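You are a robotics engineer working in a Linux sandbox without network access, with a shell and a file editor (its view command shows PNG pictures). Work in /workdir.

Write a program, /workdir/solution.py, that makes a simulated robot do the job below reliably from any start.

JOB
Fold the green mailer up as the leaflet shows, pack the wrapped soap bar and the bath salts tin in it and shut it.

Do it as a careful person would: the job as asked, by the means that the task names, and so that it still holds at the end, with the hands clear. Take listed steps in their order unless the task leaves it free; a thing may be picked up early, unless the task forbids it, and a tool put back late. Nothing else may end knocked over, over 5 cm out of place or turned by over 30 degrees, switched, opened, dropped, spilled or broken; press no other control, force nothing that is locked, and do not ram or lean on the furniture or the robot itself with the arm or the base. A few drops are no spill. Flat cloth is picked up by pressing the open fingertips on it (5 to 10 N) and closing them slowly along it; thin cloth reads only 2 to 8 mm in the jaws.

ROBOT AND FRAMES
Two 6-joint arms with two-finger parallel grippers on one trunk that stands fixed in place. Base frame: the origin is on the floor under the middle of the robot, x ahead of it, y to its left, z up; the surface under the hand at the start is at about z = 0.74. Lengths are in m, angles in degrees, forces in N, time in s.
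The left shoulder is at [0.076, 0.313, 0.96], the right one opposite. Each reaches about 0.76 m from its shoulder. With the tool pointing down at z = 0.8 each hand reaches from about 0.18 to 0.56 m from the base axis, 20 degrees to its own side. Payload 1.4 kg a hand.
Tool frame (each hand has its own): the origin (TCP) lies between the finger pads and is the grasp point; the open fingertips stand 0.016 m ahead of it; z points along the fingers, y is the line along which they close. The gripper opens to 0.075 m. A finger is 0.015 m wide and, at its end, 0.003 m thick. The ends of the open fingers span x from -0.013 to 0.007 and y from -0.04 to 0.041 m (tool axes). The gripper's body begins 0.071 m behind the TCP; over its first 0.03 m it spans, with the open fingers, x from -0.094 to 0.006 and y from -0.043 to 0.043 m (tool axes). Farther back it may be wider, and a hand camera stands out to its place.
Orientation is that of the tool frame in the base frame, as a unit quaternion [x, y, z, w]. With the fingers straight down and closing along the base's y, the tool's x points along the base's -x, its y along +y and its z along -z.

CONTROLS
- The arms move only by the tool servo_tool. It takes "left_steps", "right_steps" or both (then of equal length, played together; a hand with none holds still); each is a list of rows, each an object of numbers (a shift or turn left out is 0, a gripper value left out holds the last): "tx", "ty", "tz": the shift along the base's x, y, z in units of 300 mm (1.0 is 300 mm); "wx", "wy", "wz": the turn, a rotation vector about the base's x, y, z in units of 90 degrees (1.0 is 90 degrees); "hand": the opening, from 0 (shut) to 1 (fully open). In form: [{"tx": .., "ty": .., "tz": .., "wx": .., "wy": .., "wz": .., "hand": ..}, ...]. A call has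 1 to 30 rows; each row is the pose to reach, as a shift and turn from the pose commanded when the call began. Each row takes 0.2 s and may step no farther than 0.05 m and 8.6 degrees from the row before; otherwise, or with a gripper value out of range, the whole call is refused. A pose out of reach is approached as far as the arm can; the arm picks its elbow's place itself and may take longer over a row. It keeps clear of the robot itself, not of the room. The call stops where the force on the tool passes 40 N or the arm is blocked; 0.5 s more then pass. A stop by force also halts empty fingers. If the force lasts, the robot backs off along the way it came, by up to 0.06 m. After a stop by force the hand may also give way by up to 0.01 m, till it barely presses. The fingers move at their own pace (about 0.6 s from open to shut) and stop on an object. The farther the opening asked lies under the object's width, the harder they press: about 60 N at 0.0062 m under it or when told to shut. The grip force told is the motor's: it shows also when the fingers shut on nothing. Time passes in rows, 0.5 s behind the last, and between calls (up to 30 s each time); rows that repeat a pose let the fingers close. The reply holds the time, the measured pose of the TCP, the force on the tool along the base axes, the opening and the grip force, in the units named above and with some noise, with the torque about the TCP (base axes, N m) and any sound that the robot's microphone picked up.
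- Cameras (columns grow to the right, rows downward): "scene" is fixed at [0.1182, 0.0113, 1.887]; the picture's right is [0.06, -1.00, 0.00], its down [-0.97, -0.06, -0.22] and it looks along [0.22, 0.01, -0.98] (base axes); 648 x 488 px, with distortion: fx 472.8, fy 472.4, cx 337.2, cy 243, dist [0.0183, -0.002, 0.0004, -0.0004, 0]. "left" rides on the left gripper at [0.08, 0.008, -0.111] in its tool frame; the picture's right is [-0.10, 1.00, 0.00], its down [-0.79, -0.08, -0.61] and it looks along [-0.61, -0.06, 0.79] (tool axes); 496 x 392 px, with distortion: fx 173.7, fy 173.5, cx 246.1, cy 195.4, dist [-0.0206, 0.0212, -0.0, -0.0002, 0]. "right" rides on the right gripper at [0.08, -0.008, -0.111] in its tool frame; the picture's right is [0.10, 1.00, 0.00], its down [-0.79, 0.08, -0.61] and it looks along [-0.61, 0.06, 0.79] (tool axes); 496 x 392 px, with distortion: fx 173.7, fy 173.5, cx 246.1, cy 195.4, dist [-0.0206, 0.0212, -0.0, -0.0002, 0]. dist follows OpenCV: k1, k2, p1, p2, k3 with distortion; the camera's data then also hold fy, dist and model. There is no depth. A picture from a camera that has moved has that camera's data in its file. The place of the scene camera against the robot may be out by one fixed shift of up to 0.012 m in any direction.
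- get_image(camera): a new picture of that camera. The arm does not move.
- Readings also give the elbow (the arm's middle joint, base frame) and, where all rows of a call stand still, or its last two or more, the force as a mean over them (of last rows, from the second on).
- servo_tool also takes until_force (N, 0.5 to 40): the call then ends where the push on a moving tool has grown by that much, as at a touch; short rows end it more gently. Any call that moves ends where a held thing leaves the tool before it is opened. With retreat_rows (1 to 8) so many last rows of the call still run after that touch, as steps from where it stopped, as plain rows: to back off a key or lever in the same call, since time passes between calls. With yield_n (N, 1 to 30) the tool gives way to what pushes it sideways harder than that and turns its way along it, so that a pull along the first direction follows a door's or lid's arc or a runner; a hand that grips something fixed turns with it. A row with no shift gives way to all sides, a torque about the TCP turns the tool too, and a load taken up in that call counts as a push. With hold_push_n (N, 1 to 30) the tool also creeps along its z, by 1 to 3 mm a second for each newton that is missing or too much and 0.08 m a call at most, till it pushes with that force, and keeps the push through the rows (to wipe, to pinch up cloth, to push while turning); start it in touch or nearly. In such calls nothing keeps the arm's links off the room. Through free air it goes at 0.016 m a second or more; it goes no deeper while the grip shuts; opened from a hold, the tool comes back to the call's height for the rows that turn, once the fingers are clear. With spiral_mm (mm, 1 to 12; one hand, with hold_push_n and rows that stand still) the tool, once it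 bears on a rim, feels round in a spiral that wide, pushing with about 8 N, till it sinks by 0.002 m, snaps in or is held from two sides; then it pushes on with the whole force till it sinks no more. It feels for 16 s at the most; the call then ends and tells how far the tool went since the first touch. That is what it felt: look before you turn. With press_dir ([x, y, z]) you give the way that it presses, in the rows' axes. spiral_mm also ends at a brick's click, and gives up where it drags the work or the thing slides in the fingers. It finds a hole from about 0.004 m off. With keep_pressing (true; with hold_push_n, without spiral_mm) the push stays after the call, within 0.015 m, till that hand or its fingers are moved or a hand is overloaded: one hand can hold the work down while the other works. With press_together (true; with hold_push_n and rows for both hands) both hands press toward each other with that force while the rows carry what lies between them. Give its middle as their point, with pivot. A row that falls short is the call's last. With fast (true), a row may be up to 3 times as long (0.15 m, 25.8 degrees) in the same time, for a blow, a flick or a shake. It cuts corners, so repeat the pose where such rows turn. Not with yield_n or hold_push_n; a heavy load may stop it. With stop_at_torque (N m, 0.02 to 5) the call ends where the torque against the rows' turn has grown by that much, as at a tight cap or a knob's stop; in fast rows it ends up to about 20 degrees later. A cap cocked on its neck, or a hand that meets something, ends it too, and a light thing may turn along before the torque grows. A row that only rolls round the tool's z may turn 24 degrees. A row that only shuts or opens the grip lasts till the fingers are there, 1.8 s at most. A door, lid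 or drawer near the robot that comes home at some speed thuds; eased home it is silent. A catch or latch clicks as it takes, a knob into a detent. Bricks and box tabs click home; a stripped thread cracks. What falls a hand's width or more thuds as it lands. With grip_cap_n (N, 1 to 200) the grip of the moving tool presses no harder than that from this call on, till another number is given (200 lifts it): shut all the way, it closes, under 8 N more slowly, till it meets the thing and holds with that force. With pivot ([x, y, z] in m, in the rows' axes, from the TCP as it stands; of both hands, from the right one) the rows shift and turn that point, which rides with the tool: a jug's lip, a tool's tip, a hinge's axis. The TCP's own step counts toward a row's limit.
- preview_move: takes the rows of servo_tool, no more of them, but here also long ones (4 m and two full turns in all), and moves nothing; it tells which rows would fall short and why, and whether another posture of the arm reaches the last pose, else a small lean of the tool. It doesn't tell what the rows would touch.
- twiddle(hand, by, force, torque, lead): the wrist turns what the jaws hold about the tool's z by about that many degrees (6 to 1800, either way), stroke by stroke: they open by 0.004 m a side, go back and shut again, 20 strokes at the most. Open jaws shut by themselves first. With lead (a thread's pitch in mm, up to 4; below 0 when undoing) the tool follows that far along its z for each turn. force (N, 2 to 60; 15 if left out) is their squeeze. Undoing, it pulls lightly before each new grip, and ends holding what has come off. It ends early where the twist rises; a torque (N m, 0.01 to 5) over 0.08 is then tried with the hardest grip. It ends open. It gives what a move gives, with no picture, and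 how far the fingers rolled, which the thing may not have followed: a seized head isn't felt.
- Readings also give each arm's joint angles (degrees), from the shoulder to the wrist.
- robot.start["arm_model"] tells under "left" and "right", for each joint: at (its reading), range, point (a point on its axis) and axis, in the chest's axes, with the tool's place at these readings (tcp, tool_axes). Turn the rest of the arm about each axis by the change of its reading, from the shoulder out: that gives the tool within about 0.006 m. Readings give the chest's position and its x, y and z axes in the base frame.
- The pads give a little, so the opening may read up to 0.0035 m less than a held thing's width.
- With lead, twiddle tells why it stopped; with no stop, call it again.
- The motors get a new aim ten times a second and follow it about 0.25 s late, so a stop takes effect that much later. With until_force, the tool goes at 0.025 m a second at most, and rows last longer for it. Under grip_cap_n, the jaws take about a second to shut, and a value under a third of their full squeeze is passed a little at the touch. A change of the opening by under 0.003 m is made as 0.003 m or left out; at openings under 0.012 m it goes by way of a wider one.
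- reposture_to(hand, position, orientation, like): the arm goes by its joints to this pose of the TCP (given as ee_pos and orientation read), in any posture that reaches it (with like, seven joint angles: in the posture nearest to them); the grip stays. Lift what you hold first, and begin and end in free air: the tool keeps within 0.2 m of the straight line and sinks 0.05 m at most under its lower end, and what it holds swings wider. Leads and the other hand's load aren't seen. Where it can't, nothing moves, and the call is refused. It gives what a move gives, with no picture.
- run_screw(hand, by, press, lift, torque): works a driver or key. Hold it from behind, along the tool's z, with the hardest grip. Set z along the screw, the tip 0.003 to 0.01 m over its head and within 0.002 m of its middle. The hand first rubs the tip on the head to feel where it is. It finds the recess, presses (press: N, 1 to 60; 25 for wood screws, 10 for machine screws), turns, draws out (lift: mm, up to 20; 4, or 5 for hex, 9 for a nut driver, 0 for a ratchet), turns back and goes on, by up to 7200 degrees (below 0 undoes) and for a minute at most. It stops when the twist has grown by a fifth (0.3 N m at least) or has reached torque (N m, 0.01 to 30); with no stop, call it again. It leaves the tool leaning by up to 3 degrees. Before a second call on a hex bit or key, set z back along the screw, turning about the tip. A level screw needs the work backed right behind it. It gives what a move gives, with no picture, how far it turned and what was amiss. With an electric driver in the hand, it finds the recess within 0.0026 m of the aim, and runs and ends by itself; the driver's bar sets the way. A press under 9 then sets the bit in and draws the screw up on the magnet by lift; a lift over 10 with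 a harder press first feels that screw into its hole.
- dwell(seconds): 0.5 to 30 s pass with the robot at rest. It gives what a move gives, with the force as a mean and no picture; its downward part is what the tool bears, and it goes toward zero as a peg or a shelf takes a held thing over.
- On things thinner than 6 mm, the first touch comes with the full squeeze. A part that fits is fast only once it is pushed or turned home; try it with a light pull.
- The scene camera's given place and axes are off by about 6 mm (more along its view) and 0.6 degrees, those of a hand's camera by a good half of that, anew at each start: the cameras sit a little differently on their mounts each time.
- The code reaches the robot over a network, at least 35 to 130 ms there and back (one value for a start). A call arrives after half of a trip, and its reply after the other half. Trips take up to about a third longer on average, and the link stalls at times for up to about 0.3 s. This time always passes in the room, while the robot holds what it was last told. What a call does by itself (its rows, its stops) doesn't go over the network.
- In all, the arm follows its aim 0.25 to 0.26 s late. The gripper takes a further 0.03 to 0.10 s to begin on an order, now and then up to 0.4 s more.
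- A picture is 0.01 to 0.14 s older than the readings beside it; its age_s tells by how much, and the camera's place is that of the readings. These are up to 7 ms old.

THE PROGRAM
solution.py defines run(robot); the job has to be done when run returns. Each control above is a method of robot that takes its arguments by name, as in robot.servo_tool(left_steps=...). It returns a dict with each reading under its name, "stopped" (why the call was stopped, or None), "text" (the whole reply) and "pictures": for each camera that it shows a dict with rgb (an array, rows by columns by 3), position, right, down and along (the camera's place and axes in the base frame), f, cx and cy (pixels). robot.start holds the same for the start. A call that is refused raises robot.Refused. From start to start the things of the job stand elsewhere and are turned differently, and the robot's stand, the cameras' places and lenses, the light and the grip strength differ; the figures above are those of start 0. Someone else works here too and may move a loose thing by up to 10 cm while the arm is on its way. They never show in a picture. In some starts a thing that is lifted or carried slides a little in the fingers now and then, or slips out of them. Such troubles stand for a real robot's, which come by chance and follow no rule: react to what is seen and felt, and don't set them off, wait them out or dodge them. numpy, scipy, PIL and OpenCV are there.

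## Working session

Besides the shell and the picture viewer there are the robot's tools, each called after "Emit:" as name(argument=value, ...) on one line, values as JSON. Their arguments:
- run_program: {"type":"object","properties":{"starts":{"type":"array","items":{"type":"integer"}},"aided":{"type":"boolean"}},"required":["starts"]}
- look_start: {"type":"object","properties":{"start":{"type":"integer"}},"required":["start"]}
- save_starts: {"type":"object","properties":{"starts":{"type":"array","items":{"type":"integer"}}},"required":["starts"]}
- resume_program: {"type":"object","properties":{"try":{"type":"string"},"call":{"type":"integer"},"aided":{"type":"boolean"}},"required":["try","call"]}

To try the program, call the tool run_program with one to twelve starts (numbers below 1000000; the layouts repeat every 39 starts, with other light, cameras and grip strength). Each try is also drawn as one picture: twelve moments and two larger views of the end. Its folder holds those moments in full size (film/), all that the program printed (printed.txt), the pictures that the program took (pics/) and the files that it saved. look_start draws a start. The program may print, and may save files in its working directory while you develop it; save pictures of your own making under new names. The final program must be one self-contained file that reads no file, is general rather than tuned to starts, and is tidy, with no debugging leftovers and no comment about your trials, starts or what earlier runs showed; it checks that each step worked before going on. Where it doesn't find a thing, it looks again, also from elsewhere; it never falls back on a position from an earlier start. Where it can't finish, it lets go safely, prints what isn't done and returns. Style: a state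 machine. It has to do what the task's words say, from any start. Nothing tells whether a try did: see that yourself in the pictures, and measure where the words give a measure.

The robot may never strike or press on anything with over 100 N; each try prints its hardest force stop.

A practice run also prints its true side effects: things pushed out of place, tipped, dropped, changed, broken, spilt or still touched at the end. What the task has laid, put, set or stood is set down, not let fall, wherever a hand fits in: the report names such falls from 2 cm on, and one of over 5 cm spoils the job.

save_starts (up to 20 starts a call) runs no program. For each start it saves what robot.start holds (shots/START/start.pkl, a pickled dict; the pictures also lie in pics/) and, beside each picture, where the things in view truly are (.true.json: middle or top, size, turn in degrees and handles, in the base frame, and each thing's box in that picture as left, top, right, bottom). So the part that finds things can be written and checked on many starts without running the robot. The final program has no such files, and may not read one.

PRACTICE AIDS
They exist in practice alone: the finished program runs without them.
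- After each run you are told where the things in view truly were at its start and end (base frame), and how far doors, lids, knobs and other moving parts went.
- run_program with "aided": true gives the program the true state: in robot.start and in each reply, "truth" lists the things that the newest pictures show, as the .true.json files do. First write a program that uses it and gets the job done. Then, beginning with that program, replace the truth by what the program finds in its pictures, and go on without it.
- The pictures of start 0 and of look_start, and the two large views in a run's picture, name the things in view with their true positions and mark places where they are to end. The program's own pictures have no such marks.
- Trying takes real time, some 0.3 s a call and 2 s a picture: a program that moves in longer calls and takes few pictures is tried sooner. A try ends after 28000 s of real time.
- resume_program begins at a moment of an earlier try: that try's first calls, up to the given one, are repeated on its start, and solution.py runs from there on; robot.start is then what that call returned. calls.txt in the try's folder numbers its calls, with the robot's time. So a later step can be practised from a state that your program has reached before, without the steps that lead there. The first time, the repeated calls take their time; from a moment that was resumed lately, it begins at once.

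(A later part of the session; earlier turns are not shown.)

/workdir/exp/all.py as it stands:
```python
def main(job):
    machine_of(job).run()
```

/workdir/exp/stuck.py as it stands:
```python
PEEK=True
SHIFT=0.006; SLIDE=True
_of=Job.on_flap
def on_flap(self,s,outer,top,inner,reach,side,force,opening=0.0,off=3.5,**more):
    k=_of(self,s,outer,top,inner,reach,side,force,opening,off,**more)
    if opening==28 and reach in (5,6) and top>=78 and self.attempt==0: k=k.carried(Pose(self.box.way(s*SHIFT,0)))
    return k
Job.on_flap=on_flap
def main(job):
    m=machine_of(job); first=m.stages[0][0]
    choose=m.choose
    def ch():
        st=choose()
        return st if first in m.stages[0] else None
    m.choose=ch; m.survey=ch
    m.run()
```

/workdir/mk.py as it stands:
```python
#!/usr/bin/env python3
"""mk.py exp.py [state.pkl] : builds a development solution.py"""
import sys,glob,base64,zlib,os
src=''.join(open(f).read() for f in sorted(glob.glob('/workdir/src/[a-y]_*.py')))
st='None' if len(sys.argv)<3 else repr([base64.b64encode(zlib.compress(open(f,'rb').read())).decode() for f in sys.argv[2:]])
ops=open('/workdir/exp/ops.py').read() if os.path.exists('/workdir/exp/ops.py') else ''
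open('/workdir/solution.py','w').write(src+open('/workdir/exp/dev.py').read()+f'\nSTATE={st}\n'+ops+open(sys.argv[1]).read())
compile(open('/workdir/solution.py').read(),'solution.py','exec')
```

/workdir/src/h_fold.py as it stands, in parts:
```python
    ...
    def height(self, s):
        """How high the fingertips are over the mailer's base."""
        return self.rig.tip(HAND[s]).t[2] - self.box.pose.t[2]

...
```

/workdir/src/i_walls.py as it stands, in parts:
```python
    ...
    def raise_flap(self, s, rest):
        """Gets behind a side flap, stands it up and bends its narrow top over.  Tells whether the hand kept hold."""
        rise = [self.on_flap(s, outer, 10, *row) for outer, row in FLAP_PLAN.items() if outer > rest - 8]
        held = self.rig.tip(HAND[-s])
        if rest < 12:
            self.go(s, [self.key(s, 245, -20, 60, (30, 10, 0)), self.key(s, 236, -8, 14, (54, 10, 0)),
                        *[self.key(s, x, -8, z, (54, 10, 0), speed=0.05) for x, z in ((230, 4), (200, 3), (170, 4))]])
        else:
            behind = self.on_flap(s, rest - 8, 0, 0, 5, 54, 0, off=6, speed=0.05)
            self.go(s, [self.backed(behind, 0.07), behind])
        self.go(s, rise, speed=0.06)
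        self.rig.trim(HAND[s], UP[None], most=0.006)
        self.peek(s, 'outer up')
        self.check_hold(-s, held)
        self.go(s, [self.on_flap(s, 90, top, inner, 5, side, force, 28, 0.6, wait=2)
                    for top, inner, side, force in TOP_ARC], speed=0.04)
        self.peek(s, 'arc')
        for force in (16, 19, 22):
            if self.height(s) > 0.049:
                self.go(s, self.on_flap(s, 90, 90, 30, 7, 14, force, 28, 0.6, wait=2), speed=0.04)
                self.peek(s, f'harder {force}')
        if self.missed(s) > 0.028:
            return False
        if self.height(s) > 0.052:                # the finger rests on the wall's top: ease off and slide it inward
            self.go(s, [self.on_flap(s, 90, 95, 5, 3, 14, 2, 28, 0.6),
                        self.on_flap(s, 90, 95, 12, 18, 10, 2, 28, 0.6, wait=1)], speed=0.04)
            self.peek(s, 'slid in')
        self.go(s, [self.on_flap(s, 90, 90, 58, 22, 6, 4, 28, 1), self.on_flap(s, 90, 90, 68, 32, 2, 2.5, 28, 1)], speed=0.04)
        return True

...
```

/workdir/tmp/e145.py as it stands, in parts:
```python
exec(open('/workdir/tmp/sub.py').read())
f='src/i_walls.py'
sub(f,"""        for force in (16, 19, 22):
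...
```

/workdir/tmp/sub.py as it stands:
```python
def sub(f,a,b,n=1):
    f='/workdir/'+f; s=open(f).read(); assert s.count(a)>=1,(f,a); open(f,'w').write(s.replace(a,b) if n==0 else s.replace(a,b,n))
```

Emit:
resume_program(try="140_start66", call=370, aided=true)

```text
start 66: the program ran to its end; ended at 863 s after 56 calls; force stops 0; side effects: pillow box front is still touched; picture: runs/145_start66/film.png
truly, at the start (base frame, m): green mailer middle [0.319, -0.024, 0.741], turned -103.0 degrees; wrapped soap bar middle [0.546, 0.152, 0.749], turned 128.0 degrees; green mailer inside top [0.323, -0.025, 0.742], turned -103.0 degrees; bath salts tin middle [0.487, -0.415, 0.749], turned 4.0 degrees; green mailer right back ear middle [0.375, -0.154, 0.741], turned to 0.0 degrees (shut 90.0, open 0.0); green mailer right wall top middle [0.283, -0.175, 0.741], turned to 0.0 degrees (shut 90.0, open 0.0); green mailer right outer wall middle [0.29, -0.143, 0.741], turned to -0.0 degrees (shut 90.0, open 0.0); green mailer right inner wall middle [0.275, -0.207, 0.741], turned to 0.0 degrees (shut 90.0, open 0.0); green mailer right lid wing middle [0.463, -0.167, 0.741], turned to 0.0 degrees (shut 90.0, open 0.0); green mailer back wall middle [0.403, -0.044, 0.741], turned to -0.0 degrees (shut 90.0, open 0.0); green mailer right front ear middle [0.209, -0.114, 0.741], turned to -0.0 degrees (shut 90.0, open 0.0); green mailer lid middle [0.487, -0.064, 0.741], turned to -0.0 degrees (shut 90.0, open 0.0); green mailer front wall middle [0.234, -0.004, 0.741], turned to 0.0 degrees (shut 90.0, open 0.0); green mailer tuck flap middle [0.567, -0.083, 0.741], turned to -0.0 degrees (shut 90.0, open 0.0); green mailer left back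 ear middle [0.428, 0.066, 0.741], turned to 0.0 degrees (shut 90.0, open 0.0); green mailer left lid wing middle [0.513, 0.038, 0.741], turned to 0.0 degrees (shut 90.0, open 0.0)
truly, at the end (base frame, m): green mailer middle [0.384, 0.024, 0.741], turned -82.0 degrees; wrapped soap bar middle [0.468, 0.491, 0.749], turned -172.0 degrees; green mailer inside top [0.388, 0.024, 0.742], turned -82.0 degrees; bath salts tin middle [0.4, -0.447, 0.749], turned 43.0 degrees; green mailer left front ear middle [0.342, 0.108, 0.77], turned to 88.8 degrees (shut 90.0, open 0.0); green mailer front wall middle [0.329, 0.016, 0.772], turned to 91.0 degrees (shut 90.0, open 0.0); green mailer left back ear middle [0.404, 0.119, 0.771], turned to 83.0 degrees (shut 90.0, open 0.0); green mailer left outer wall middle [0.368, 0.145, 0.741], turned to 0.1 degrees (shut 90.0, open 0.0); green mailer right wall top middle [0.397, -0.064, 0.803], turned to 88.0 degrees (shut 90.0, open 0.0); green mailer back wall middle [0.441, 0.031, 0.772], turned to 88.1 degrees (shut 90.0, open 0.0); green mailer right outer wall middle [0.397, -0.066, 0.772], turned to 89.6 degrees (shut 90.0, open 0.0); green mailer right inner wall middle [0.396, -0.062, 0.773], turned to 92.4 degrees (shut 90.0, open 0.0); green mailer left inner wall middle [0.359, 0.21, 0.741], turned to 0.0 degrees (shut 90.0, open 0.0); green mailer right lid wing middle [0.49, -0.069, 0.848], turned to 0.0 degrees (shut 90.0, open 0.0); green mailer right back ear middle [0.428, -0.06, 0.771], turned to 89.5 degrees (shut 90.0, open 0.0); green mailer left lid wing middle [0.456, 0.139, 0.851], turned to 16.1 degrees (shut 90.0, open 0.0)
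truly, parts that move: green mailer right back ear turns from 90 (shut) to 0 (open) degrees: 0 at the start, 0 to 90.4 on the way, 89.5 at the end; green mailer right wall top turns from 90 (shut) to 0 (open) degrees: 0 at the start, -0.6 to 106.2 on the way, 88 at the end; green mailer right outer wall turns from 90 (shut) to 0 (open) degrees: -0 at the start, -0 to 90.5 on the way, 89.6 at the end; green mailer right inner wall turns from 90 (shut) to 0 (open) degrees: 0 at the start, 0 to 103.3 on the way, 92.4 at the end; green mailer right lid wing turns from 90 (shut) to 0 (open) degrees: 0 at the start, 0 to 0 on the way, 0 at the end; green mailer back wall turns from 90 (shut) to 0 (open) degrees: -0 at the start, -0 to 91.8 on the way, 88.1 at the end; green mailer right front ear turns from 90 (shut) to 0 (open) degrees: -0 at the start, -0 to 90.3 on the way, 89.5 at the end; green mailer lid turns from 90 (shut) to 0 (open) degrees: -0 at the start, -35.3 to -0 on the way, -35.3 at the end
```

```bash
cd /workdir && ./wl runs/$(ls runs | grep start66 | tail -1) 44; sed 's/SHIFT=0.006/SHIFT=0.0/' exp/stuck.py > exp/stuck0.py; ./mk.py exp/stuck0.py runs/137_start41/state_295.pkl && echo built
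```

```text
STEP roll the right wall in 1
[377] SEE 0.92 2.6s at [0.384 0.005] -85.9 off [ 1.2 -0.4  0.3] err [1.3 0.9 0.4] tilt 0 topR=1(+2) innerR=12(-1) 
   [382]  right box [80.2 57.5 25. ] err [-6.7 -2.7 -5.7] [-0.7  1.5 -0.3] F [-4.1, 0.0, 2.1] w 0.0
[386] SEE 0.92 2.9s at [0.382 0.005] -86.9 off [-1.6 -0.  -0.9] err [0.8 1.8 0.2] tilt 0 topR=1(+1) innerR=12(-1) 
[389]   . outer up outerR=90 topR=10 innerR=21 
   [389]  right box [98.7 -9.6 61.6] err [-3.4 -1.9 -0.6] [0.7 0.6 0.4] F [-0.1, -4.1, -0.8] w 0.0276
[391]   . arc outerR=90 topR=103 innerR=21 
   [391]  right box [102.2 -13.2  54.8] err [-5.8 -0.6 -0. ] [ 1.3  1.9 -0.1] F [-1.5, 2.8, 12.9] w 0.0283
[393]   . harder 16 outerR=90 topR=103 innerR=21 
   [393]  right box [100.2 -14.5  54.3] err [-6.8 -7.4 -1.5] [-0.5  2.3 -0.7] F [-0.7, 0.2, 16.5] w 0.0283
[395]   . harder 19 outerR=90 topR=103 innerR=21 
   [395]  right box [101.6 -14.3  54.4] err [-6.6 -8.7 -1.4] [-0.7  2.4 -1. ] F [1.8, 2.5, 16.0] w 0.0283
[397]   . harder 22 outerR=90 topR=103 innerR=21 
   [397]  right box [102.4 -17.5  51.9] err [-9.7 -9.7 -3.8] [-0.8  2.4 -0.9] F [1.9, 3.4, 19.4] w 0.0287
[400]   . rolled outerR=90 topR=106 innerR=25 
   [400]  right box [ 95.2 -10.1  56.5] err [ -1.2 -15.3  44.5] [-1.8  1.   0.6] F [-3.8, -8.5, 23.4] w 0.0273
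[407] SEE 0.94 12.7s at [0.384 0.006] -86.1 off [1.4 1.3 0.8] err [2.2 2.2 0.2] tilt 0 outerR*=52(+0) topR*=52(-11) innerR*=29(+11
STEP roll the right wall in 2
[409]   . behind outerR=60 topR=73 innerR=18 
   [409]  right box [123.4 -15.   45.5] err [-3.5 -1.1  1.5] [ 0.4  1.2 -0.1] F [2.7, -3.9, -1.7] w 0.036
[411]   . outer up outerR=90 topR=70 innerR=18 
   [411]  right box [ 74.5 -10.1  58.9] err [-0.2  1.   2. ] [1.  0.2 0.4] F [0.0, -3.2, -1.8] w 0.036
[414]   . rolled outerR=90 topR=104 innerR=54 
   [414]  right box [77.9 -5.3 13.6] err [2.5 2.3 1.6] [ 0.6 -0.7  0.1] F [-5.3, -2.7, 1.4] w 0.0269
[416]   . pinched outerR=90 topR=77 innerR=103 
   [416]  right box [87.3 -4.9 13.4] err [3.1 0.9 3.4] [ 0.5 -0.8 -0.5] F [0.6, 0.9, -1.0] w 0.0059
   TEXT 420 heard: click, click
[421]   . dragged outerR=90 topR=88 innerR=92 
   [421]  right box [87.8 -9.7 44.2] err [-1.7  0.1 -3.8] [ 0.1  0.2 -0.3] F [0.5, -0.8, 3.0] w 0.0066
[426] SEE 0.92 1.6s at [0.385 0.006] -85.9 off [ 0.9 -0.1  0.2] err [2.  1.2 0.4] tilt 0 
built
```

Emit:
resume_program(try="137_start41", call=295, aided=true)

```text
start 41: the program ran to its end; ended at 728 s after 56 calls; force stops 2, the hardest at 40 N; side effects: pillow box front is still touched; picture: runs/146_start41/film.png
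truly, at the start (base frame, m): green mailer middle [0.414, 0.029, 0.741], turned -89.0 degrees; wrapped soap bar middle [0.535, 0.315, 0.749], turned -58.0 degrees; green mailer inside top [0.418, 0.029, 0.742], turned -89.0 degrees; bath salts tin middle [0.626, -0.187, 0.749], turned 180.0 degrees; green mailer left inner wall middle [0.411, 0.217, 0.741], turned to 0.0 degrees (shut 90.0, open 0.0); green mailer right inner wall middle [0.416, -0.159, 0.741], turned to 0.0 degrees (shut 90.0, open 0.0); green mailer left wall top middle [0.412, 0.184, 0.741], turned to 0.0 degrees (shut 90.0, open 0.0); green mailer right wall top middle [0.416, -0.127, 0.741], turned to 0.0 degrees (shut 90.0, open 0.0)
truly, at the end (base frame, m): green mailer middle [0.389, -0.001, 0.741], turned -89.0 degrees; wrapped soap bar middle [0.519, 0.467, 0.749], turned 4.0 degrees; green mailer inside top [0.393, -0.001, 0.742], turned -89.0 degrees; bath salts tin middle [0.365, -0.47, 0.749], turned -172.0 degrees; green mailer left front ear middle [0.357, 0.088, 0.77], turned to 88.2 degrees (shut 90.0, open 0.0); green mailer front wall middle [0.334, -0.002, 0.772], turned to 91.2 degrees (shut 90.0, open 0.0); green mailer left back ear middle [0.42, 0.088, 0.771], turned to 90.2 degrees (shut 90.0, open 0.0); green mailer left outer wall middle [0.386, 0.121, 0.741], turned to 0.7 degrees (shut 90.0, open 0.0); green mailer right wall top middle [0.391, -0.089, 0.803], turned to 91.4 degrees (shut 90.0, open 0.0); green mailer back wall middle [0.446, 0.001, 0.772], turned to 87.5 degrees (shut 90.0, open 0.0); green mailer right outer wall middle [0.391, -0.092, 0.772], turned to 89.6 degrees (shut 90.0, open 0.0); green mailer right inner wall middle [0.391, -0.087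, 0.772], turned to 89.0 degrees (shut 90.0, open 0.0); green mailer left inner wall middle [0.385, 0.187, 0.742], turned to 0.0 degrees (shut 90.0, open 0.0); green mailer right lid wing middle [0.484, -0.105, 0.847], turned to 0.1 degrees (shut 90.0, open 0.0); green mailer right back ear middle [0.424, -0.089, 0.771], turned to 89.5 degrees (shut 90.0, open 0.0); green mailer left lid wing middle [0.475, 0.106, 0.851], turned to 15.9 degrees (shut 90.0, open 0.0)
truly, parts that move: green mailer left inner wall turns from 90 (shut) to 0 (open) degrees: 0 at the start, 0 to 0.1 on the way, 0 at the end; green mailer right inner wall turns from 90 (shut) to 0 (open) degrees: 0 at the start, 0 to 108.4 on the way, 89 at the end; green mailer left wall top turns from 90 (shut) to 0 (open) degrees: 0 at the start, -0.1 to 0 on the way, -0 at the end; green mailer right wall top turns from 90 (shut) to 0 (open) degrees: 0 at the start, -0.6 to 101.7 on the way, 91.4 at the end; green mailer left front ear turns from 90 (shut) to 0 (open) degrees: -0 at the start, -53.1 to 158.6 on the way, 88.2 at the end; green mailer left outer wall turns from 90 (shut) to 0 (open) degrees: -0 at the start, -0.1 to 0.8 on the way, 0.7 at the end; green mailer right front ear turns from 90 (shut) to 0 (open) degrees: -0 at the start, -58 to 161 on the way, 89.5 at the end; green mailer right outer wall turns from 90 (shut) to 0 (open) degrees: -0 at the start, -0.1 to 90.4 on the way, 89.6 at the end
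```

```bash
cd /workdir && cp old/final_139.py solution.py; ./wl runs/$(ls runs | grep start41 | tail -1) 44
```

```text
STEP roll the right wall in 1
[302] SEE 0.87 2.6s at [0.384 0.001] -86.9 off [ 3.5 -0.3  0. ] err [1.  0.3 0. ] tilt 0 topR=-2(-1) innerR=19(+4) 
   [304]  right box [80.1 59.1 23.7] err [-0.2 -2.1 -6.9] [-0.9 -0.2 -0.4] F [8.0, -3.2, -4.0] w 0.0
[308] SEE 0.88 2.4s at [0.383 0.001] -87.4 off [-0.9 -0.2 -0.5] err [1.1 0.1 0.3] tilt 0 topR=-3(-2) innerR=19(+4) 
[311]   . outer up outerR=90 topR=10 innerR=24 
   [311]  right box [ 97.3 -11.7  61.1] err [-5.6 -0.5 -1. ] [0.6 1.2 0.5] F [-2.1, -3.6, -1.1] w 0.0281
[313]   . arc outerR=89 topR=102 innerR=62 outerL=1 
   [313]  right box [101.  -13.8  45.2] err [-6.2 -5.3 -9.6] [-1.1  1.7 -0.2] F [-2.1, 3.4, 6.7] w 0.0288
   TEXT 315 stopped in row 3 (left hand): the force on the tool passed its limit at 40 N (the readings are from after the stop); t
[320]   . rolled outerR=89 topR=99 innerR=57 outerL=1 
   [320]  right box [77.4 -3.6 13.3] err [4.3 2.8 1.3] [ 0.9 -0.5 -0.1] F [-3.7, -3.2, 0.9] w 0.0284
[322]   . pinched outerR=90 topR=73 innerR=107 outerL=1 
   [322]  right box [86.7 -4.8 12.6] err [3.1 1.4 2.6] [ 0.5 -0.9  0.1] F [3.3, 1.7, -0.2] w 0.0058
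   TEXT 324 stopped in row 2 (left hand): the force on the tool passed its limit at 40 N (the readings are from after the stop); t
[331]   . dragged outerR=90 topR=74 innerR=103 outerL=1 
   [331]  right box [87.2 -7.3 47. ] err [ 0.7  0.8 -1. ] [ 0.5 -0.1 -0.3] F [-0.5, -1.9, 1.2] w 0.0068
[336]   . dragged outerR=90 topR=74 innerR=102 outerL=1 
   [336]  right box [87.  -8.1 20.6] err [-0.2  1.  -1.4] [ 0.2 -0.4 -0.2] F [-0.8, -0.2, 2.6] w 0.009
[341]   . dragged outerR=90 topR=76 innerR=104 outerL=1 
   [341]  right box [87.8 -7.1 47.6] err [ 0.9  0.3 -0.4] [-0.1  0.  -0.3] F [0.7, 0.9, 5.6] w 0.0061
   TEXT 345 heard: click, click
[346]   . dragged outerR=90 topR=91 innerR=89 outerL=1 
   [346]  right box [88.  -9.1 47.3] err [-1.1 -0.1 -2.7] [ 0.   0.1 -0.3] F [-3.5, -1.7, 1.8] w 0.0061
[351] SEE 0.88 1.4s at [0.382 0.001] -87.4 off [-1.3 -0.   0.1] err [0.8 0.1 0.4] tilt 0 
```

```bash
cd /workdir && python3 - <<'EOF'
exec(open('/workdir/tmp/sub.py').read())
sub('src/i_walls.py',"if self.height(s) > 0.052:                # the finger","if self.height(s) > 0.049:                # the finger")
EOF
./mk.py exp/all.py && rm -rf old/src_147 && cp -r src old/src_147 && echo built
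```

```text
built
```

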